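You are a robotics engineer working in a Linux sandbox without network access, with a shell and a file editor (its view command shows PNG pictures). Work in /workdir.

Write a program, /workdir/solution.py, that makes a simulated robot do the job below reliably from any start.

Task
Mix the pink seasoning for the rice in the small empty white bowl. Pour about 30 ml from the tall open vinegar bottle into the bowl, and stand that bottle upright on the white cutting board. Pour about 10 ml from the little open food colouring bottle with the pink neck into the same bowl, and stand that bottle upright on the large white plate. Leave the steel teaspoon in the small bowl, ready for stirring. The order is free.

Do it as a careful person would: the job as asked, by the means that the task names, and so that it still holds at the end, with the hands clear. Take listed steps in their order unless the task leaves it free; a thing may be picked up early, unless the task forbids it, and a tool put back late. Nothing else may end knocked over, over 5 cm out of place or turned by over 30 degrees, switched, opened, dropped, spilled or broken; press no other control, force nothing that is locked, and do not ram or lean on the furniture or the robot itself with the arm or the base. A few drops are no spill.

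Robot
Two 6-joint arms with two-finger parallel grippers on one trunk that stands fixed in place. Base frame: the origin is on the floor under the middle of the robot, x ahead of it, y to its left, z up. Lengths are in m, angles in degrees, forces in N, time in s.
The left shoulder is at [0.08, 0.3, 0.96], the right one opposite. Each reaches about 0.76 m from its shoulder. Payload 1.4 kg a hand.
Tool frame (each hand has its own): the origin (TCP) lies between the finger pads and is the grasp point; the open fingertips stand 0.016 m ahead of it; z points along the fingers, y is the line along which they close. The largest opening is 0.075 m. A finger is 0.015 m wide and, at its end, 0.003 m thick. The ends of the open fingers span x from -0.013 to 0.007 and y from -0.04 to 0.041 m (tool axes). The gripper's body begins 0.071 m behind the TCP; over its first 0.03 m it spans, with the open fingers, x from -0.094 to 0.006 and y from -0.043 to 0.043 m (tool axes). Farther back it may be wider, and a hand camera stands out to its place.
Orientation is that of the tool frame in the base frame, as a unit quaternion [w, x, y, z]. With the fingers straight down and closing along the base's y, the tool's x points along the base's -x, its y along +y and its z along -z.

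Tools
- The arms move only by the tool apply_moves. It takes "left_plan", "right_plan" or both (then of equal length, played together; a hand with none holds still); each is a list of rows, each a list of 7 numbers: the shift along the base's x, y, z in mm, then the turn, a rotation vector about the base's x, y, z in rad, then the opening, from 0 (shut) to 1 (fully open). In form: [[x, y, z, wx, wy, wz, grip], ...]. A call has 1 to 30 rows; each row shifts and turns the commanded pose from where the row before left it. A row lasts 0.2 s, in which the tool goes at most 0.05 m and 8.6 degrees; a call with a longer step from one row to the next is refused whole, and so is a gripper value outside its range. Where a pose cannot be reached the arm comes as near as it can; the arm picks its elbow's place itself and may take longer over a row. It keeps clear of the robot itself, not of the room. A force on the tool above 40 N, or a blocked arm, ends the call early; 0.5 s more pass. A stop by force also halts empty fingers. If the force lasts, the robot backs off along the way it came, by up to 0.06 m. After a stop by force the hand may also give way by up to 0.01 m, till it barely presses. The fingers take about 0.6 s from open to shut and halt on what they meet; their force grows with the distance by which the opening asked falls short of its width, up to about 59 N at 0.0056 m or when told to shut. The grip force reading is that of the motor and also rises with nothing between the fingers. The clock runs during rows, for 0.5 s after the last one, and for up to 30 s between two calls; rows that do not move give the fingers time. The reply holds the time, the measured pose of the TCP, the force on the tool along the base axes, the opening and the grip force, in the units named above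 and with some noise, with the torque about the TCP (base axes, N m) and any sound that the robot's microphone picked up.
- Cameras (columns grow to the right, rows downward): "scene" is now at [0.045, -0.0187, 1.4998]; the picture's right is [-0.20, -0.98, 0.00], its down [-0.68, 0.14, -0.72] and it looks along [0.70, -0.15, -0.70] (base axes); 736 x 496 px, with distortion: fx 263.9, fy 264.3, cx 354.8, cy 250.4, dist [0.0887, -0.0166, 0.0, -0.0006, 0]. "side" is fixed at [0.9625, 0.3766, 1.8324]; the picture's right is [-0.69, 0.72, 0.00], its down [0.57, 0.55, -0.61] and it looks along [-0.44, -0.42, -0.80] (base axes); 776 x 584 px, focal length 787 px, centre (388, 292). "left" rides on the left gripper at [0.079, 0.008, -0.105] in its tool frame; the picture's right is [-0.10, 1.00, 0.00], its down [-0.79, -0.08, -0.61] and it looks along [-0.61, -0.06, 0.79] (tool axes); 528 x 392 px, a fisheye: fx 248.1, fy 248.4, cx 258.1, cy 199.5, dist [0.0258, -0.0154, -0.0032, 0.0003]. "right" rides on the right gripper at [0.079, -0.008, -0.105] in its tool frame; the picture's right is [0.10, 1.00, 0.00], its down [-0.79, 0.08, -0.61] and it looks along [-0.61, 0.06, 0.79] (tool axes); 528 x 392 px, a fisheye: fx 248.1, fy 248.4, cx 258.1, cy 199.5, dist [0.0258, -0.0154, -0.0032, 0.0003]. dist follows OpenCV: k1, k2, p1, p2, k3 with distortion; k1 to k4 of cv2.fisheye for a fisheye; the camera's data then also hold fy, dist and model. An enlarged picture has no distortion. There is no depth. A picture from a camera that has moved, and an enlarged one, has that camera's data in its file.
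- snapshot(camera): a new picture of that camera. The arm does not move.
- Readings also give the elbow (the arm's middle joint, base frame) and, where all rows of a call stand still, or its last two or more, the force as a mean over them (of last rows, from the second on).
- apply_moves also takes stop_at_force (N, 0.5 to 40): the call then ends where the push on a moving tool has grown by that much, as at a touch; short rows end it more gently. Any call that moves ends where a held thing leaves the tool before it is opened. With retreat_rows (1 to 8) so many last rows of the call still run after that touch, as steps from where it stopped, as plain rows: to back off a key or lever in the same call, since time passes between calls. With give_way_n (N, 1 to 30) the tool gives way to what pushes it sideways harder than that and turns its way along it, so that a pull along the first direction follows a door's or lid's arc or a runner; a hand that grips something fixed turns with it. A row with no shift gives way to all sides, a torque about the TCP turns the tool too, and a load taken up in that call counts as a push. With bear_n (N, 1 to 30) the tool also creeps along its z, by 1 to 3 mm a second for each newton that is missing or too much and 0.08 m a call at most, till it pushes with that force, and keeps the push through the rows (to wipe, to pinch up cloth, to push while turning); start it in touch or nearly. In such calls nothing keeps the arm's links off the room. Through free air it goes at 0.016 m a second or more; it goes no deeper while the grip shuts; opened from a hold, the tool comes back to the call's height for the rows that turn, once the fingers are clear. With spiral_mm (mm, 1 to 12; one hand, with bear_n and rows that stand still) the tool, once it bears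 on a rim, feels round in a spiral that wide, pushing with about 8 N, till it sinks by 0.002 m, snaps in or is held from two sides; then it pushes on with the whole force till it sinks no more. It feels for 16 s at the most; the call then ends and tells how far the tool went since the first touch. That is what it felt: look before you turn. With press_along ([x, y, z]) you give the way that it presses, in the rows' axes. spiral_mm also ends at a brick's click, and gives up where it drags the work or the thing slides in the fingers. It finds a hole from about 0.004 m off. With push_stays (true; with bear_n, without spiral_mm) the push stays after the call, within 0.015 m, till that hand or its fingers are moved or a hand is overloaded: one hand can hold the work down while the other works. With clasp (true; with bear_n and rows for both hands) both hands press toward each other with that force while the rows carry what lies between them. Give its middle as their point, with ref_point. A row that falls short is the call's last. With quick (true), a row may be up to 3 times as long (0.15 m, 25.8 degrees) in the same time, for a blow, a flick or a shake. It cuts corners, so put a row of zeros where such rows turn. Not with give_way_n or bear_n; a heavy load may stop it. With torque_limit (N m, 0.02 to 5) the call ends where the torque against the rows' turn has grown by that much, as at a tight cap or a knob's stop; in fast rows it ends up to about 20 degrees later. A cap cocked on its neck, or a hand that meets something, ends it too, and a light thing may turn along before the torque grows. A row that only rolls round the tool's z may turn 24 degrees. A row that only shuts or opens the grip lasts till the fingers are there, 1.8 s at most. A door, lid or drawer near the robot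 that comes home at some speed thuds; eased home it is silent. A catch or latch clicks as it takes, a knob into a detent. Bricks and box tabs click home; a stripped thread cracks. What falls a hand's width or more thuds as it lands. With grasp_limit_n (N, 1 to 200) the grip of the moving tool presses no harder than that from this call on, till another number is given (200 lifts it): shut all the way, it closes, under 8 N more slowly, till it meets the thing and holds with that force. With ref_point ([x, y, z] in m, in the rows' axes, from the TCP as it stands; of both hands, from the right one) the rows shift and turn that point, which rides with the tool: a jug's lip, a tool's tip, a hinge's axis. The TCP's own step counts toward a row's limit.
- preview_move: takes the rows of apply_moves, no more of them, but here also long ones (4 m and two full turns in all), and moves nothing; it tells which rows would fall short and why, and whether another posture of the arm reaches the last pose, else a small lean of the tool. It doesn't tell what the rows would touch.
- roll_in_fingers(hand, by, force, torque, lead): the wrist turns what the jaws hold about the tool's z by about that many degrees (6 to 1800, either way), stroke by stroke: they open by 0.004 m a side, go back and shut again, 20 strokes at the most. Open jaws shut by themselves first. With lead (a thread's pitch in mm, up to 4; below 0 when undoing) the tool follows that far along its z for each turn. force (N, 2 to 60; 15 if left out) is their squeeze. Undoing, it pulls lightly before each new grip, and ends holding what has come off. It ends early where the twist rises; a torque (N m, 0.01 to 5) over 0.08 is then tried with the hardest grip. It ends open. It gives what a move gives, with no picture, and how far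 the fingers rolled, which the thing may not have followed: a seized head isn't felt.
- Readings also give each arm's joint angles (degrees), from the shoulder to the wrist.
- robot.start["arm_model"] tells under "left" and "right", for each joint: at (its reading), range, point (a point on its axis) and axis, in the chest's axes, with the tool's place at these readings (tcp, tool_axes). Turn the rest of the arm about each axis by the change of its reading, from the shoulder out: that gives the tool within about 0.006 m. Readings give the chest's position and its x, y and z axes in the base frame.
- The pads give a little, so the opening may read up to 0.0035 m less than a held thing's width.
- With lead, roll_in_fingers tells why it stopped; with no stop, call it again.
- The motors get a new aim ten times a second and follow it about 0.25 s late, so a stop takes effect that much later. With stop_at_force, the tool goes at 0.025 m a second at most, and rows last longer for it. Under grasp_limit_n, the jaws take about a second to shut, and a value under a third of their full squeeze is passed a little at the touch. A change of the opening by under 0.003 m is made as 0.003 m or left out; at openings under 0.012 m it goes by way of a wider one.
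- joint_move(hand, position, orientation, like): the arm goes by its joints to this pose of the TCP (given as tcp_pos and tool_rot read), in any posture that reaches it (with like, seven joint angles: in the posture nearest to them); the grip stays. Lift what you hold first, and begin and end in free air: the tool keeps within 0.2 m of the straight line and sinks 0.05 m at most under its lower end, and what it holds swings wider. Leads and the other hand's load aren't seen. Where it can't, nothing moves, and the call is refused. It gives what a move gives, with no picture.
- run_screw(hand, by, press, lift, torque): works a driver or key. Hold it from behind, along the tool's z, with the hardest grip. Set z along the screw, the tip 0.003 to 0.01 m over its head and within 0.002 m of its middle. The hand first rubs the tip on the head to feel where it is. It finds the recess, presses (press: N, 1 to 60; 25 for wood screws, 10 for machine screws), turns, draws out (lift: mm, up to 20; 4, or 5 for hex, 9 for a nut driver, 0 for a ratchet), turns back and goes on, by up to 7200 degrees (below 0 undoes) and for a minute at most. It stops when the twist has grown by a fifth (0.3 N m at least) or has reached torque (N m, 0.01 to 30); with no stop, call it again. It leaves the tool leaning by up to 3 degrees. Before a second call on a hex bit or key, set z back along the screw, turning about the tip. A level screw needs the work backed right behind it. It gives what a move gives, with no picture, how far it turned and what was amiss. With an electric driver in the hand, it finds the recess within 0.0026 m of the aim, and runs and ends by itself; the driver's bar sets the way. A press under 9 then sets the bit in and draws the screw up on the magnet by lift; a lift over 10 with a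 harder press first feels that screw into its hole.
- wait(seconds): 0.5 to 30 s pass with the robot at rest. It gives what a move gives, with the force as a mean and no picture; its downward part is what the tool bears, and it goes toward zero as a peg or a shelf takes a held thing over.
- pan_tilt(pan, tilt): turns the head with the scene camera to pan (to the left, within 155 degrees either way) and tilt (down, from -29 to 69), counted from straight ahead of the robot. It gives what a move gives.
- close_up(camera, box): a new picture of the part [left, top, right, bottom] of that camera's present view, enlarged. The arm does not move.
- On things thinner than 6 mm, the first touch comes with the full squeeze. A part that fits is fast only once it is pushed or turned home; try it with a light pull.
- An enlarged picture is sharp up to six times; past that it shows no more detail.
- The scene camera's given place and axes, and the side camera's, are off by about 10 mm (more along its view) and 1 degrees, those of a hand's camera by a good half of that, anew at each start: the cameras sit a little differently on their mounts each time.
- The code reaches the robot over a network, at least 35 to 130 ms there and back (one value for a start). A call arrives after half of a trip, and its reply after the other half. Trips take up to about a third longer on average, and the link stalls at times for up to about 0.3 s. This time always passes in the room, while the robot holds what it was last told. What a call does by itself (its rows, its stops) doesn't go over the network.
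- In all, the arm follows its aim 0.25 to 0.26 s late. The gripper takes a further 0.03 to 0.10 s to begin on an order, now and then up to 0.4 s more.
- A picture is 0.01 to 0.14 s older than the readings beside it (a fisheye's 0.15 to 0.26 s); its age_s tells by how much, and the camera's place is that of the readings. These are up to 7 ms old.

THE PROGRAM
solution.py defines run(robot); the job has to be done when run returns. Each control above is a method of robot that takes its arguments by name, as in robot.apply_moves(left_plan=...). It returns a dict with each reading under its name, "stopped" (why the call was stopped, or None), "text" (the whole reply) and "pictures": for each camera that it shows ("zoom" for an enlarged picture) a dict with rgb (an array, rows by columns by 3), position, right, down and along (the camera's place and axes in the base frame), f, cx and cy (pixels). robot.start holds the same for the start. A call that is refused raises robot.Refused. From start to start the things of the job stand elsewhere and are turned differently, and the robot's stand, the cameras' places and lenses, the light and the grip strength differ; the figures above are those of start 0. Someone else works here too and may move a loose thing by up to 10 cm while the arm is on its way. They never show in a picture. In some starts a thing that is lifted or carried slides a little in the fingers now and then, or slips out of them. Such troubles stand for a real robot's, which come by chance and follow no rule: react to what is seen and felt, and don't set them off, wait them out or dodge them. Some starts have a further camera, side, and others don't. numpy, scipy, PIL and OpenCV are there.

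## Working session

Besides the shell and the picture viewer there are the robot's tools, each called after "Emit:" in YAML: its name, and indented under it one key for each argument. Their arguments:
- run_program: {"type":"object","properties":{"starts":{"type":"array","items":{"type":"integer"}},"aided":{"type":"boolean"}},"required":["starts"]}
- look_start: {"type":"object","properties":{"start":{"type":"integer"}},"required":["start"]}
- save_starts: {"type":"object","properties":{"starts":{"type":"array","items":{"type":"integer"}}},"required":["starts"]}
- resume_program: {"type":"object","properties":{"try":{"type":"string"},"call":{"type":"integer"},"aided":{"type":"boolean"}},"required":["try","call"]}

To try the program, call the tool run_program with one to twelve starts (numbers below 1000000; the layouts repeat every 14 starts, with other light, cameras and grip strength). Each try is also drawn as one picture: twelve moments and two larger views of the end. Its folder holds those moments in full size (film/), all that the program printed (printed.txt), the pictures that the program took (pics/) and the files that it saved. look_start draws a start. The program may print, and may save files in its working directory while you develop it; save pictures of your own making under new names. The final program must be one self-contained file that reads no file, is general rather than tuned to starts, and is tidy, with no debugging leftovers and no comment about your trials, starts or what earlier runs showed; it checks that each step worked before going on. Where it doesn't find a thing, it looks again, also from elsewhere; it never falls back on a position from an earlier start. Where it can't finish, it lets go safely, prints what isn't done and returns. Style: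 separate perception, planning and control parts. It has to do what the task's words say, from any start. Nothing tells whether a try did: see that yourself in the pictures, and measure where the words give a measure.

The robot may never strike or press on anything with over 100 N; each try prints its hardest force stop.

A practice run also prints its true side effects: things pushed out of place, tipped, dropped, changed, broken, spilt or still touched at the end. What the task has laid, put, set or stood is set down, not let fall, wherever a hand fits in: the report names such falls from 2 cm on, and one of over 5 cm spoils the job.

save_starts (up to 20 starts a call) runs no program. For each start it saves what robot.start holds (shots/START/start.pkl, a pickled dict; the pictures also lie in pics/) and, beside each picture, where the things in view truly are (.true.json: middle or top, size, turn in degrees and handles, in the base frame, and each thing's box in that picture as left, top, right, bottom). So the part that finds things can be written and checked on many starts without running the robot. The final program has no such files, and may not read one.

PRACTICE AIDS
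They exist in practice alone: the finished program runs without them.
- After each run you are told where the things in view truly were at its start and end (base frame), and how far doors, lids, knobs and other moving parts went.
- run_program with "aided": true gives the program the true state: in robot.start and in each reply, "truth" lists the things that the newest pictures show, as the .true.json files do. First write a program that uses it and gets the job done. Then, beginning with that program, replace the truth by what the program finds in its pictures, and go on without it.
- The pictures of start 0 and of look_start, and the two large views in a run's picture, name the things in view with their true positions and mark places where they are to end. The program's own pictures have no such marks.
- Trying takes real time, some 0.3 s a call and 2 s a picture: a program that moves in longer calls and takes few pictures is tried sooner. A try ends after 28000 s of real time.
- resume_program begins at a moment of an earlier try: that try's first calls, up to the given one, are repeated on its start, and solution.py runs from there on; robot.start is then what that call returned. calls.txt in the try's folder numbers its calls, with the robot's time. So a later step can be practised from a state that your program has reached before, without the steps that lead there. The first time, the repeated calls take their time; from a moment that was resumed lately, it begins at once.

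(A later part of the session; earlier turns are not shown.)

```bash
cd /workdir/dev; cat parts/50_job.py
```

```text
# ======================================================================================
# The job
# ======================================================================================

MOST_TRIES, MOST_POURS = 12, 30


class Job:
    def __init__(self, robot):
        self.link = Link(robot)
        self.arms = {hand: Arm(self.link, hand) for hand in HANDS}
        self.cameras = {}
        self.scene = Scene(self.link)
        self.dosings = {name: Dosing(bottle) for name, bottle in BOTTLES.items()}
        self.finished = set()

    def run(self):
        if self.persist(self.get_ready):
            for bottle in (COLOURING, VINEGAR):
                self.persist(self.serve, bottle)
            if not self.holder():
                self.persist(self.add_spoon)
            for bottle in (COLOURING, VINEGAR):
                if bottle.name in self.finished and not self.scene.on_goal(bottle):
                    self.finished.remove(bottle.name)
                    self.persist(self.serve, bottle)
        self.report()

    def persist(self, step, *arguments):
        """Repeats a step until it finds its work done. Tells whether it did."""
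        for _ in range(MOST_TRIES):
            try:
                if step(*arguments):
                    return True
            except Setback as setback:
                print(f"Trying again: {setback}")
            except Exception as reason:  # whatever ends the step, nothing is left hanging in a hand
                print(f"Cannot go on: {reason!r}")
                break
        print(f"Giving up on the step {step.__name__}")
        self.let_go_of_everything()
        return False

    def report(self):
        def tell(done, what):
            print(f"{'Done' if done else 'NOT done'}: {what}")

        for name, bottle in BOTTLES.items():
            dosing = self.dosings[name]
            tell(dosing.near_enough, f"{dosing.poured:.1f} of {bottle.dose:.0f} ml {name} poured")
            tell(name in self.finished, f"{name} bottle on the {bottle.goal}")
        tell("spoon" in self.finished, "spoon in the bowl")

    # ---- getting about and looking ----

    def planner(self, arm):
        return Planner(arm.hand, arm.as_read, self.scene.for_hand(arm.hand), place(self.scene.wide.pose))

    def holder(self):
        return next((arm for arm in self.arms.values() if arm.load), None)

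    def other(self, arm):
        return next(other for other in self.arms.values() if other is not arm)

    def go(self, arm, goal):
        corners = self.planner(arm).route(arm.aim, goal, max(arm.width(), 0.01), arm.load)
        arm.travel(corners, STEADY if arm.load else BRISK)

    def park(self):
        for arm in self.arms.values():
            if norm(place(arm.aim) - place(park_pose(arm.hand))) > 0.05:
                self.go(arm, park_pose(arm.hand))

    def get_ready(self):
        """Takes the hands out of the view, and calibrates their cameras on the fingertips."""
        for hand, arm in self.arms.items():
            arm.move(shift(z=max(COUNTER + 0.115 - arm.aim[2, 3], 0)) @ arm.aim, BRISK)
            arm.travel(joints_for(hand, np.array([arm.aim, park_pose(hand)]))[0], BRISK)
        for hand, arm in self.arms.items():
            camera = self.cameras[hand] = HandCamera(self.link, arm)
            for aside in (0, 15, -15):
                arm.move(park_pose(hand) @ turn(X, aside))
                views, widths = [], []
                for width in (OPENING, 0.03):
                    arm.set_fingers(width)
                    self.link.wait(0.5)
                    views.append(camera.look_at_fingertips())
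                    widths.append(arm.width())
                if camera.calibrate(views, widths):
                    break
        self.scene.turn_head(*HEAD_POSES[0])
        return True

    def survey(self, *needed):
        """Parks the arms and finds the things anew; the needed ones from elsewhere too, if it must."""
        self.park()
        held = self.holder().load.name if self.holder() else None
        names = [name for name in CLEAR if name != held]
        needed = [name for name in names if name in ("board", "plate", "bowl", *needed)]
        unseen = self.scene.update(self.scene.overview(), names)
        missing = [name for name in needed if name in unseen]
        if missing:
            for head in (*HEAD_POSES[1:], HEAD_POSES[0]):
                self.scene.turn_head(*head)
                missing = missing and self.scene.update(self.scene.overview(), missing)
        if missing and not held and "board" in self.scene.things:
            missing = self.search_by_hand(missing)
        if missing:
            raise Setback(f"not found: {', '.join(missing)}")

    def search_by_hand(self, missing):
        for hand, arm in self.arms.items():
            for lookout in self.planner(arm).lookouts():
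                if missing:
                    self.go(arm, lookout)
                    view = self.cameras[hand].room_view()[0]
                    view.pose = inv(self.scene.offset(hand)) @ view.pose
                    missing = self.scene.update(view, missing, area_round(lookout, 0.13))
            self.park()
        return missing

    # ---- bottles ----

    def serve(self, bottle):
        """Takes a bottle through one grip: pours its dose if that is still due, and stands it down."""
        self.survey(*BOTTLES)
        dosing, arm = self.dosings[bottle.name], self.holder()
        if arm and arm.load.name != bottle.name:
            self.put(arm)
            return False
        if not dosing.closed:
            self.scene.bowl_in_full_view()
            dosing.note(self.measure_pool(dosing))
        pours = not dosing.near_enough
        if not (arm or pours) and self.scene.on_goal(bottle):
            dosing.closed = True
            self.finished.add(bottle.name)
            return True
        if not arm:
            planners = {hand: self.planner(arm) for hand, arm in self.arms.items()}
            errand = plan_errand(planners, bottle, pours)
            if not np.isfinite(errand.cost):
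                return self.clear_away(VINEGAR if bottle is COLOURING else COLOURING, planners)
            arm = self.pick(errand)
            if pours and not errand.pours:
                self.put(arm, taker=self.other(arm))
                return False
        if pours:
            self.dose(arm, bottle, dosing)
        self.put(arm, taker=None if dosing.near_enough else arm)
        return False

    def clear_away(self, bottle, planners):
        """Stands a bottle that is in the way on its goal."""
        errand = plan_errand(planners, bottle, to_pour=False)
        if not np.isfinite(errand.cost) or self.scene.on_goal(bottle):
            raise Setback("no grip can be reached")
        self.put(self.pick(errand))
        return False

    def pick(self, errand):
        """Comes in on a bottle, correcting the aim by the hand's camera, and lifts it."""
        arm, load, stand = self.arms[errand.hand], errand.load, errand.stand
        bottle = BOTTLES[load.name]
        arm.set_fingers(load.opening, grasp_limit_n=200)
        self.go(arm, load.tool_for(stand_off(stand, STATIONS[0])))
        try:
            for distance in STATIONS:
                arm.move(load.tool_for(stand_off(stand, distance)), STEADY if distance else GENTLE)
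                arm.settle()
                stand = self.sight(arm, bottle, stand, first=distance == STATIONS[0])
            arm.move(load.tool_for(stand), GENTLE)
            load.hold = centred(inv(arm.pose()) @ stand, bottle)
            arm.set_fingers(0, grasp_limit_n=bottle.squeeze)
            self.link.wait(0.5)
            if abs(arm.width() - load.width) > 0.006:
                raise Setback(f"the fingers have missed the {bottle.name} bottle")
            arm.load = load
            arm.bear(bottle.weight)
            arm.move(shift(z=HOVER + LIFT_LOST * bottle.weight) @ arm.aim, GENTLE)
            self.check_hold(arm)
            if not load.secure:
                raise Setback(f"the {bottle.name} bottle has slid in the fingers")
        except Setback:
            if arm.holds():
                self.check_hold(arm)
                self.set_down(arm, stand)
            else:
                self.let_go(arm, load, stand)
            raise
        return arm

    def sight(self, arm, bottle, stand, first):
        """Where a standing bottle is for this hand. It also shows how the hand is truly turned."""
        seen = self.cameras[arm.hand].bottle(bottle, inv(arm.pose()) @ stand, False, 0.045 if first else 0.02)
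        if not first and apart(arm.pose() @ seen @ shift(z=bottle.stripes[1]), stand) > 0.011:
            raise Setback(f"the {bottle.name} bottle is not where it was just seen")
        arm.learn(place(seen), stand[2, 3], seen[:3, 2])
        found = shift(*place(arm.pose() @ seen)) @ turn(Z, heading(stand[:3, 0]))
        self.scene.agree(arm.hand, bottle.name, found)
        return found

    def check_hold(self, arm):
        """Looks at how a bottle sits in the fingers. Tells whether it has slipped, and goes by the new hold."""
        load, bottle = arm.load, BOTTLES[arm.load.name]
        if not arm.holds():
            raise Setback(f"the {load.name} bottle has slipped out of the fingers")
        try:
            hold = centred(self.cameras[arm.hand].bottle(bottle, load.hold, held=True), bottle)
        except Setback:
            load.secure = False
            return False
        slid, turned = slip_between(load.hold, hold)
        load.secure = load.secure and is_secure(hold, bottle)
        if slid < 0.003 and turned < 1.2:
            return False
        load.hold = hold
        return True

    def dose(self, arm, bottle, dosing):
        """Pours in short goes and measures the pool after each. Ends early if it needs a new grip."""
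        load, planner, pour = arm.load, self.planner(arm), None
        for _ in range(MOST_POURS):
            if dosing.on_target or not load.secure:
                return
            if dosing.angles[arm.hand] > POUR_END + 5:
                raise GiveUp(f"no more {bottle.name} comes out")
            if pour and np.isfinite(planner.pour_cost(pour, load)):
                self.tip(arm, pour, dosing.angles[arm.hand])
                dosing.advance(arm.hand, dosing.note(self.measure_pool(dosing)))
            else:
                cost, pour = planner.pour(bottle, load)
                if not np.isfinite(cost):
                    return
                self.scene.check_unmoved("bowl")
                self.go(arm, load.tool_for(pour.pose(POUR_REST)))
                dosing.note(self.measure_pool(dosing))
                self.tip(arm, pour, POUR_READY)
                dosing.back_off(arm.hand, 3.5)
            if self.check_hold(arm):
                dosing.back_off(arm.hand, 0.7)

    @staticmethod
    def tip(arm, pour, angle):
        """Tips the bottle over the bowl to the angle for a moment, and back to rest."""
        def sweep(start, end, pace):
            return paced(lambda t: arm.load.tool_for(pour.pose(start + (end - start) * t)), pace)

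        try:
            arm.follow(np.concatenate([sweep(POUR_REST, angle - 5, (0.08, 14)), sweep(angle - 5, angle, (0.03, 5))]))
            arm.trim()
        finally:
            arm.follow(sweep(min(tilt(arm.aim @ arm.load.hold), angle), POUR_REST, (0.10, 20)))

    def measure_pool(self, dosing):
        """The bowl's content. After a change or a doubtful look, it lets the liquid settle and looks again."""
        known = (dosing.before or 0) + dosing.poured
        for look in range(4):
            volume = self.scene.pool()
            if volume is not None and (abs(volume - known) < 1 or look and volume > 0.7 * known - 6):
                return volume
            self.link.wait(1.5)
        raise Setback("the pool in the bowl is not in clear view")

    def put(self, arm, taker=None):
        """Stands the bottle on its goal, or on the counter for an arm to take it up again."""
        load, planner = arm.load, self.planner(arm)
        bottle = BOTTLES[load.name]
        for next_arm in (taker, None if taker else self.other(arm)):
            cost, stand = (planner.put_for(self.planner(next_arm), bottle, load) if next_arm
                           else planner.put(bottle, load))
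            if np.isfinite(cost):
                break
        else:
            raise Setback(f"no place for the {bottle.name} bottle can be reached")
        self.go(arm, load.tool_for(shift(z=HOVER) @ stand))
        arm.settle()
        if not next_arm:
            self.scene.check_unmoved(bottle.goal)
        if self.check_hold(arm):
            return self.put(arm, taker)
        self.set_down(arm, stand)

    def set_down(self, arm, stand):
        """Lowers the bottle until it stands, and lets go only if it is upright."""
        load = arm.load
        for _ in range(3):
            if not arm.lower_to_touch(load.tool_for(stand)):
                raise Setback(f"the {load.name} bottle meets no ground")
            arm.unload()
            self.check_hold(arm)
            if tilt(arm.pose() @ load.hold) < 6:
                break
            arm.move(load.tool_for(shift(z=0.01) @ stand), GENTLE, weight=BOTTLES[load.name].weight)
            arm.settle()
        self.scene.things[load.name] = inv(self.scene.offset(arm.hand)) @ stand
        self.let_go(arm, load, stand)

    @staticmethod
    def let_go(arm, load, stand):
        """Opens the fingers and draws the hand back from a standing bottle."""
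        arm.load = None
        arm.set_fingers(load.opening, grasp_limit_n=200)
        away = place(stand_off(stand, STATIONS[0])) - place(stand)
        still_to_go = 1 - min(apart(arm.aim, load.tool_for(stand)) / norm(away[:2]), 1)
        arm.move(shift(*away * still_to_go) @ arm.aim, weight=0.0)

    # ---- spoon ----

    def add_spoon(self):
        arm = self.holder()
        self.survey()
        if not (arm and arm.holds()):
            if self.scene.spoon_in_bowl():
                self.finished.add("spoon")
                return True
            self.survey("spoon")
            arm = self.take_spoon()
        self.lay_spoon(arm)
        return False

    def take_spoon(self):
        options = [(*self.planner(arm).take_spoon(), arm) for arm in self.arms.values()]
        cost, load, arm = min(options, key=lambda option: option[0])
        if not np.isfinite(cost):
            raise Setback("no grip on the spoon can be reached")
        planner = self.planner(arm)
        spoon, lookouts = planner.things["spoon"], planner.spoon_lookouts(load, self.cameras[arm.hand].wide)
        arm.set_fingers(load.opening, grasp_limit_n=200)
        self.go(arm, spoon @ lookouts[0])
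        try:
            for _ in range(2):  # the first touch tells the counter's height, which sharpens the second look
                spoon = self.sight_spoon(arm, spoon, lookouts)
                arm.move(shift(z=0.03) @ load.tool_for(spoon))
                arm.settle()
                if not arm.lower_to_touch(load.tool_for(spoon)):
                    raise Setback("the fingertips meet no counter")
                tips = place(shift(-0.003, np.array([-0.5, 0.5]) * arm.width(), 0.016))
                lowest = tips[carry(arm.pose(), tips)[:, 2].argmin()]
                if abs(carry(arm.pose(), lowest[None])[0, 2] - COUNTER) > 0.03:
                    raise Setback("the fingertips have met something else than the counter")
                arm.learn(lowest, COUNTER)
            arm.set_fingers(0)
            self.link.wait(0.5)
            load.hold, arm.load = inv(arm.pose()) @ spoon, load
        finally:
            arm.move(shift(z=SPOON_HOVER) @ load.tool_for(spoon), GENTLE)
        if not arm.holds():
            raise Setback("the fingers have missed the spoon")
        return arm

    def sight_spoon(self, arm, expected, lookouts):
        for lookout in lookouts:
            arm.move(expected @ lookout)
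            arm.settle()
            spoon = self.cameras[arm.hand].spoon(expected)
            if spoon is not None:
                self.scene.agree(arm.hand, "spoon", spoon)
                return spoon
        raise Setback("the spoon is not where it was")

    def lay_spoon(self, arm):
        cost, pose = self.planner(arm).lay(arm.load)
        if not np.isfinite(cost):
            raise Setback("the bowl cannot be reached with the spoon")
        self.bring_spoon(arm, pose)
        self.scene.check_unmoved("bowl")
        self.release_spoon(arm, pose)

    def bring_spoon(self, arm, pose):
        self.go(arm, shift(z=SPOON_HOVER) @ arm.load.tool_for(pose))
        arm.settle()

    def release_spoon(self, arm, pose):
        if not arm.holds():
            raise Setback("the spoon has slipped out of the fingers")
        arm.move(shift(z=0.02) @ arm.load.tool_for(pose))
        arm.settle()
        arm.move(shift(z=-0.002) @ arm.load.tool_for(pose), GENTLE)
        arm.load = None
        self.scene.things["spoon"] = inv(self.scene.offset(arm.hand)) @ pose
        arm.set_fingers(0.024)
        arm.move(shift(z=SPOON_HOVER) @ arm.aim, GENTLE)

    # ---- when a step cannot be finished ----

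    def let_go_of_everything(self):
        """Puts what is held back on the counter, and takes the hands away."""
        for _ in range(3):
            try:
                arm = self.holder()
                if arm and arm.holds():
                    self.put_back(arm)
                return self.park()
            except Exception as trouble:
                print(f"While letting go: {trouble!r}")

    def put_back(self, arm):
        if arm.load.name in BOTTLES:
            self.put(arm, taker=arm)
        else:
            pose = self.planner(arm).things["spoon"]
            self.bring_spoon(arm, pose)
            self.release_spoon(arm, pose)


def run(robot):
    Job(robot).run()
```

```bash
cd /workdir/dev; cat parts/00_head.py parts/10_geometry.py parts/40_control.py
```

```text
"""Mix the pink rice seasoning: dose two bottles into the bowl, put them away, add the spoon.

Parts: the things, geometry, perception, planning, control and the job itself.
Lengths are in m, angles in degrees, volumes in ml. Poses are 4x4 matrices, and most functions
take whole stacks of them.
"""
from dataclasses import dataclass, replace
from typing import Callable

import cv2
import numpy as np
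from numpy.linalg import inv, norm
from scipy.ndimage import gaussian_filter1d, map_coordinates
from scipy.spatial.transform import Rotation


class Setback(Exception):
    """A step did not work; the job looks again and repeats it."""


class GiveUp(Exception):
    """A step cannot be finished."""


# ======================================================================================
# The things
# ======================================================================================

COUNTER = 0.900
BOARD_SIZE, BOARD_TOP = np.array([0.264, 0.380]), 0.011
PLATE_RADIUS, PLATE_RIM, PLATE_FLAT, PLATE_TOP = 0.100, 0.019, 0.058, 0.006
BOWL_RADIUS, BOWL_RIM, BOWL_FLOOR = 0.0583, 0.059, 0.008
BOWL_INSIDE = np.array([(0.0, 0.0074), (0.016, 0.0075), (0.024, 0.0092), (0.0293, 0.0118), (0.034, 0.0146),
                        (0.0375, 0.0173), (0.040, 0.0197), (0.0431, 0.0236), (0.0453, 0.0277),
                        (0.0486, 0.0345), (0.0520, 0.0470)])  # radius and height
BOWL_BENDS = ((0.0539, 0.0385, (0.28, 0.5)), (0.0422, 0.016, (0.56, 1.3)))  # outside: radius, height, slopes
BOWL_SCALE = np.array([(0.0, 0), (0.017, 0.8), (0.0206, 2.6), (0.0222, 5), (0.0258, 6.9), (0.0268, 8),
                       (0.0276, 10.7), (0.029, 14.7), (0.034, 29), (0.0371, 39.3), (0.0385, 44.4),
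                       (0.041, 53.5), (0.0456, 95), (0.052, 200)])  # radius of the pool's dark part, and ml
SPOON_LENGTH = 0.140


@dataclass(frozen=True)
class Bottle:
    name: str
    radius: float
    height: float
    mouth: float          # radius of the lip
    ring: tuple           # radius and height of the coloured neck ring
    stripes: tuple        # heights of the label's two stripes
    absorbs: int          # the colour channel in which ring and stripes are dark
    weight: float         # N
    squeeze: float        # N
    grips: tuple          # TCP beyond the axis, TCP above the foot, pitch of the tool, cost
    dose: float
    portion: float        # the most that one short pour is to give
    runs_on: float        # the part of a pour's yield that comes again at the same tilt
    per_degree: float     # what each further degree adds to it
    goal: str


COLOURING = Bottle(
    "colouring", radius=0.0153, height=0.086, mouth=0.009, ring=(0.0105, 0.0672), stripes=(0.0168, 0.0417),
    absorbs=1, weight=0.8, squeeze=40, dose=10.0, portion=4.2, runs_on=0.0, per_degree=2.0, goal="plate",
    grips=((-0.003, 0.046, 33, 0), (-0.003, 0.044, 38, 0), (-0.004, 0.051, 29, 0.3), (-0.004, 0.057, 30, 1)))
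VINEGAR = Bottle(
    "vinegar", radius=0.029, height=0.198, mouth=0.013, ring=(0.0142, 0.1815), stripes=(0.0326, 0.100),
    absorbs=2, weight=4.5, squeeze=200, dose=30.0, portion=8.0, runs_on=0.57, per_degree=6.2, goal="board",
    grips=((0.005, 0.094, 16, 0), (0.005, 0.089, 23, 0), (0.001, 0.105, 8, 0.8)))

BOTTLES = {bottle.name: bottle for bottle in (COLOURING, VINEGAR)}
CAPS = {"pink cap": COLOURING, "yellow cap": VINEGAR}

# What a thing takes up, as upright rings in its own frame: x, height, ring radius, thickness.
BULK = {
    "vinegar": [(0, z, 0, t) for z, t in ((0.015, 0.032), (0.04, 0.031), (0.065, 0.031),
                                          (0.09, 0.031), (0.115, 0.030), (0.14, 0.024),
                                          (0.165, 0.018), (0.186, 0.018))],
    "colouring": [(0, z, 0, t) for z, t in ((0.009, 0.018), (0.03, 0.018), (0.05, 0.017),
                                            (0.068, 0.013), (0.079, 0.011))],
    "bowl": [(0, z, r, 0.005) for r, z in ((0.056, 0.057), (0.054, 0.047), (0.051, 0.036),
                                           (0.047, 0.025), (0.040, 0.015), (0.030, 0.007))],
    "plate": [(0, 0.015, 0.096, 0.005), (0, 0.010, 0.084, 0.006), (0, 0.005, 0.071, 0.006)],
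    "spoon": [(0.012, 0.002, 0, 0.012), (0.031, 0.002, 0, 0.013)]
             + [(x, 0.007, 0, 0.007) for x in (0.055, 0.075, 0.095, 0.115, 0.133)],
    "yellow cap": [(0, 0.008, 0.008, 0.010)],
    "pink cap": [(0, 0.008, 0.004, 0.010)],
}


# ======================================================================================
# Geometry
# ======================================================================================

X, Y, Z = range(3)
HANDS = ("left", "right")
SHOULDER = {"left": np.array([0.06, 0.3, 0.96]), "right": np.array([0.06, -0.3, 0.96])}
UPPER_ARM, FOREARM, WRIST, FLANGE = 0.264, (0.245, 0.060), 0.074, (0.044, 0.0, 0.1663)
JOINT_MIN = np.array([-140, -88, 2, -88, -88, -118])
JOINT_MAX = np.array([140, 118, 175, 88, 88, 118])
OPENING = 0.075


def shift(x=0.0, y=0.0, z=0.0):
    offset = np.stack(np.broadcast_arrays(x, y, z), -1)
    pose = np.tile(np.eye(4), offset.shape[:-1] + (1, 1))
    pose[..., :3, 3] = offset
    return pose


def turn(axis, degrees):
    angle = np.radians(degrees)
    i, j = (axis + 1) % 3, (axis + 2) % 3
    pose = np.tile(np.eye(4), np.shape(angle) + (1, 1))
    pose[..., i, i] = pose[..., j, j] = np.cos(angle)
    pose[..., j, i], pose[..., i, j] = np.sin(angle), -np.sin(angle)
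    return pose


LEVEL_TOOL = turn(Y, 90)  # fingers along +x, camera below


def place(pose):
    return pose[..., :3, 3]


def carry(pose, points):
    """The points of a frame, in the frame that its pose is given in."""
    return points @ np.swapaxes(pose[..., :3, :3], -1, -2) + pose[..., None, :3, 3]


def heading(vector):
    return np.degrees(np.arctan2(vector[..., 1], vector[..., 0]))


def tilt(pose):
    return np.degrees(np.arccos(np.clip(pose[..., 2, 2], -1, 1)))


def apart(a, b):
    """Distance of two poses over the counter."""
    return norm(place(a)[..., :2] - place(b)[..., :2], axis=-1)


def step_between(a, b):
    """Shift and rotation vector (rad) that lead from pose a to pose b."""
    return place(b) - place(a), Rotation.from_matrix(b[:3, :3] @ a[:3, :3].T).as_rotvec()


def stepped(pose, move, spin):
    result = shift(*move) @ pose
    result[:3, :3] = Rotation.from_rotvec(spin).as_matrix() @ pose[:3, :3]
    return result


def circle(radius, z, degrees):
    angle = np.radians(degrees)
    return np.stack(np.broadcast_arrays(radius * np.cos(angle), radius * np.sin(angle), z), -1)


def grid(*axes):
    """All combinations of the given values, one flat array for each axis."""
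    return [values.ravel() for values in np.meshgrid(*axes, indexing="ij")]


def on_board(board, points, margin):
    local = carry(inv(board), points)
    return (np.abs(local[..., :2]) < BOARD_SIZE / 2 - margin).all(-1)


def links(hand, joints):
    """Poses of the forearm, the wrist and the tool."""
    q = np.moveaxis(joints, -1, 0)
    forearm = (shift(*SHOULDER[hand]) @ turn(Z, q[0]) @ shift(0.02) @ turn(Y, q[1])
               @ shift(z=UPPER_ARM) @ turn(Y, q[2] - 90))
    wrist = forearm @ shift(FOREARM[0], 0, FOREARM[1]) @ turn(Y, q[3]) @ shift(WRIST)
    return forearm, wrist, wrist @ turn(Z, q[4]) @ turn(X, q[5]) @ LEVEL_TOOL @ shift(*FLANGE)


def joints_for(hand, tool):
    """Joint angles for a tool pose, or for the nearest within reach, and the room left (degrees, or 2 mm)."""
    wrist = place(tool @ inv(shift(*FLANGE))) - SHOULDER[hand]
    yaw = heading(wrist)
    local = turn(Z, -yaw) @ tool @ LEVEL_TOOL.T
    pitch = np.arctan2(-local[..., 2, 0], local[..., 0, 0])
    swing = np.arcsin(np.clip(local[..., 1, 0], -1, 1))
    roll = np.arctan2(-local[..., 1, 2], local[..., 1, 1])
    out = norm(wrist[..., :2], axis=-1) - 0.02 - WRIST * np.cos(pitch)
    up = wrist[..., 2] + WRIST * np.sin(pitch)
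    forearm = np.hypot(*FOREARM)
    spare = UPPER_ARM + forearm - np.hypot(out, up)
    out, up = np.array([out, up]) * (1 + np.minimum(spare - 0.002, 0) / np.hypot(out, up))
    span = np.hypot(out, up)
    cosine = (span ** 2 + UPPER_ARM ** 2 - forearm ** 2) / (2 * span * UPPER_ARM)
    rise = np.arctan2(up, out) + np.arccos(np.clip(cosine, -1, 1))
    dip = (np.arctan2(FOREARM[1], FOREARM[0])
           - np.arctan2(up - UPPER_ARM * np.sin(rise), out - UPPER_ARM * np.cos(rise)))
    joints = np.stack([yaw, *np.degrees([np.pi / 2 - rise, dip + rise, pitch - dip, swing, roll])], -1)
    room = np.minimum(joints - JOINT_MIN, JOINT_MAX - joints).min(-1)
    return joints, np.minimum(room, spare * 500)


def within_reach(hand, tools):
    """The nearest poses that the arm can take; they give up a little of their turn to keep their place."""
    for part in (0.25,) * 15 + (1,):
        joints = joints_for(hand, tools)[0]
        reached = links(hand, joints + part * (np.clip(joints, JOINT_MIN + 1, JOINT_MAX - 1) - joints))[2]
        tools = shift(*(place(tools) - place(reached)).T) @ reached
    return reached


def hand_balls(opening):
    """Balls (x, y, z, radius) in the tool frame that cover the gripper and its camera."""
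    finger = ((0, 0.011, 0.005), (-0.003, 0, 0.007), (-0.002, -0.015, 0.008), (-0.018, -0.015, 0.008),
              (-0.004, -0.032, 0.011), (-0.033, -0.03, 0.008), (-0.006, -0.052, 0.015),
              (-0.03, -0.052, 0.013), (-0.055, -0.05, 0.011), (-0.082, -0.055, 0.009))
    return np.array([(x, side * (opening / 2 + 0.8 * r), z, r) for side in (1, -1) for x, z, r in finger]
                    + [(x, y, -0.076, 0.015) for x in (-0.083, -0.057, -0.031, -0.005)
                       for y in (-0.032, 0, 0.032)]
                    + [(-0.044, 0, z, 0.034) for z in (-0.105, -0.14, -0.175)]
                    + [(x, 0, -0.12, 0.011) for x in (0, 0.02, 0.04, 0.06)]
                    + [(0.087, 0, -0.116, 0.021)])


FINGER_EDGE = np.array([(-0.005, 0, 0.016), (-0.049, 0, -0.031), (-0.093, 0, -0.051)])
WRIST_BALLS = np.array([(0, 0, 0.055, 0.042), (-0.04, 0, 0.01, 0.04), (-WRIST, 0, 0, 0.045)])
FOREARM_BALLS = np.array([(FOREARM[0] * t, 0, FOREARM[1] * t, 0.045) for t in (0, 0.2, 0.4, 0.6, 0.8)])


# ======================================================================================
# Control
# ======================================================================================

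ROW_TIME, ROW_SHIFT, ROW_TURN, MOST_ROWS = 0.2, 0.047, np.radians(8.0), 30
JOINT_STIFFNESS = np.array([80, 80, 80, 12, 12, 12])  # N m / rad
BRISK, STEADY, GENTLE = (0.20, 36), (0.13, 24), (0.05, 10)  # m/s and degrees/s


class Link:
    """The robot's controls, and its latest readings."""

    def __init__(self, robot):
        self.robot, self.readings = robot, dict(robot.start)

    def call(self, name, **arguments):
        try:
            reply = getattr(self.robot, name)(**arguments)
        except self.robot.Refused as refusal:
            raise Setback(f"{name} was refused: {refusal}") from refusal
        self.readings.update(reply)
        return reply

    def wait(self, seconds):
        self.call("wait", seconds=seconds)

    def snapshot(self, camera):
        return self.call("snapshot", camera=camera)["pictures"][camera]

    def close_up(self, camera, box):
        return self.call("close_up", camera=camera, box=box)["pictures"]["zoom"]


def paced(way, pace):
    """One pose for each row along way(t), t from 0 to 1, starting and ending softly."""
    t = np.linspace(0, 1, 61)
    poses = way(t)
    steps = [step_between(a, b) for a, b in zip(poses, poses[1:])]
    seconds = np.cumsum([0] + [max(norm(move) / pace[0], np.degrees(norm(spin)) / pace[1], 1e-6)
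                               for move, spin in steps])
    ramp = min(0.6, seconds[-1])
    rows = int(np.ceil((seconds[-1] + ramp) / ROW_TIME))
    middle = (np.arange(rows) + 0.5) / rows * (seconds[-1] + ramp)
    done = np.cumsum(np.minimum(np.minimum(middle, middle[::-1]) / ramp, 1))
    return way(np.interp(done / done[-1] * seconds[-1], seconds, t))


def straight(start, goal):
    move, spin = step_between(start, goal)
    return lambda t: np.array([stepped(start, move * part, spin * part) for part in t])


class Arm:
    """Moves one hand. It makes up for the sag of the soft joints and for a skewed wrist reading."""

    def __init__(self, link, hand):
        self.link, self.hand = link, hand
        self.skew, self.rise = np.eye(4), 0.0  # how the hand is truly turned and raised from its reading
        self.bias = np.zeros((2, 3))           # shift and turn that make up for friction
        self.aim = self.command = self.reading()
        self.grip = min(self.width() / OPENING, 1.0)
        self.load, self.weight = None, 0.0

    def reading(self):
        w, x, y, z = self.link.readings[f"{self.hand}_tool_rot"]
        pose = shift(*self.link.readings[f"{self.hand}_tcp_pos"])
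        pose[:3, :3] = Rotation.from_quat([x, y, z, w]).as_matrix()
        return pose

    def pose(self):
        return shift(z=self.rise) @ self.reading() @ self.skew

    def width(self):
        return self.link.readings[f"{self.hand}_width"]

    def holds(self):
        """Tells whether the load is still between the fingers, and forgets it if not."""
        if self.load and self.width() < (0.008 if self.load.name in BOTTLES else 0.0008):
            self.load, self.weight = None, 0.0
        return self.load is not None

    def learn(self, point, height, up=None):
        """Takes in the true height of a point, and which way is truly up; both in the tool frame."""
        before = self.pose()
        if up is not None:
            self.skew = self.skew @ stepped(np.eye(4), np.zeros(3), np.cross(up, before[2, :3]))
        self.rise += height - place(self.pose() @ shift(*point))[2]
        self.aim = self.aim @ inv(before) @ self.pose()

    def as_read(self, poses):
        """What the readings tell when the hand is truly at these poses."""
        return shift(z=-self.rise) @ poses @ inv(self.skew)

    def commands(self, poses, weights):
        """What to ask of the arm so that it comes to these poses under the load's weight."""
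        poses = np.array([stepped(pose, *self.bias) for pose in self.as_read(poses)])
        joints = joints_for(self.hand, poses)[0]
        moved = links(self.hand, joints[:, None] + 0.01 * np.eye(7, 6))[2]
        levers = (moved[:, :6, 2, 3] - moved[:, 6:, 2, 3]) / np.radians(0.01)
        sag = np.degrees(levers * weights[:, None] / JOINT_STIFFNESS)
        return within_reach(self.hand, links(self.hand, joints + sag)[2])

    def send(self, poses, weight, **options):
        """Plays the poses, one a row, while the weight borne changes to the one given. Tells what stopped it."""
        rows = []
        for command in self.commands(poses, np.linspace(self.weight, weight, len(poses) + 1)[1:]):
            move, spin = step_between(self.command, command)
            parts = int(max(norm(move) / ROW_SHIFT, norm(spin) / ROW_TURN)) + 1
            rows += [[*(move * 1000 / parts).tolist(), *(spin / parts).tolist(), self.grip]] * parts
            self.command = command
        self.aim, self.weight = poses[-1], weight
        for first in range(0, len(rows), MOST_ROWS):
            plan = {f"{self.hand}_plan": rows[first:first + MOST_ROWS]}
            stopped = self.link.call("apply_moves", **plan, **options)["stopped"]
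            if stopped:
                self.command = self.reading()
                return stopped
        return None

    def follow(self, poses, weight=None, **options):
        """Goes through the poses, and breaks off the step if the hand does not arrive with its load."""
        stopped = self.send(poses, self.weight if weight is None else weight, **options)
        if stopped or self.load and self.load.has_slid_to_neck(self.width()):
            self.recover()
            raise Setback(f"the {self.hand} arm has {stopped or 'lost its hold'}")
        move, spin = step_between(self.aim, self.pose())
        if norm(move) > 0.04 or norm(spin) > np.radians(12):
            self.go_on_from_here()
            raise Setback(f"the {self.hand} arm did not reach its aim")

    def recover(self):
        """After a stop it is unknown how much of a load the arm bears, until it has lifted it clear.

        A bottle that is held by its neck only is not lifted: most likely it has stayed on the ground.
        """
        self.bias = np.zeros((2, 3))
        self.link.wait(0.5)
        if self.holds() and self.load.has_slid_to_neck(self.width()):
            self.load.take_by_neck(self.width())
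            self.weight = 0.0
        elif self.load and self.weight:
            self.send(paced(straight(self.pose(), shift(z=0.015) @ self.pose()), GENTLE), self.weight)
        self.go_on_from_here()

    def go_on_from_here(self):
        self.aim, self.bias = self.pose(), np.zeros((2, 3))
        self.command = self.commands(self.aim[None], np.array([self.weight]))[0]

    def move(self, goal, pace=STEADY, **options):
        self.follow(paced(straight(self.aim, goal), pace), **options)

    def travel(self, corners, pace):
        def way(t):
            joints = [np.interp(t, np.linspace(0, 1, len(corners)), column) for column in corners.T]
            return links(self.hand, np.stack(joints, -1))[2]
        self.follow(paced(way, pace))

    def settle(self):
        """Takes out what friction leaves between the hand and its aim. For free air only."""
        for _ in range(2):
            move, spin = step_between(self.aim, self.pose())
            if norm(move) < 0.003 and norm(spin) < np.radians(1):
                return
            self.bias -= 0.85 * np.array([move, spin])
            self.follow(np.array([self.aim] * 2))

    def trim(self):
        """Makes up in the moves to come for how far friction has left the hand beside its aim."""
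        move = place(self.pose()) - place(self.aim)
        if norm(move) > 0.003:
            self.bias[0] -= 0.85 * move

    def set_fingers(self, width, **options):
        self.grip = float(np.clip(width / OPENING, 0, 1))
        self.follow(np.array([self.aim] * 2), **options)

    def bear(self, weight):
        self.follow(np.array([self.aim] * 7), weight=weight)

    def unload(self):
        """After a touch: stops pressing, and lets the ground bear what is held."""
        pressed = self.pose()[2, 3] - self.aim[2, 3]
        self.move(shift(z=pressed - 0.004) @ self.aim, (0.015, 10), weight=0.0)

    def lower_to_touch(self, goal):
        """Sinks to the goal and on, until something holds the hand up. Tells whether it did."""
        self.move(shift(z=-0.004) @ goal, GENTLE)
        for _ in range(8):
            if self.pose()[2, 3] - self.aim[2, 3] > 0.011:
                return True
            self.follow(np.array([shift(z=-0.002) @ self.aim, shift(z=-0.004) @ self.aim]))
        return False
```

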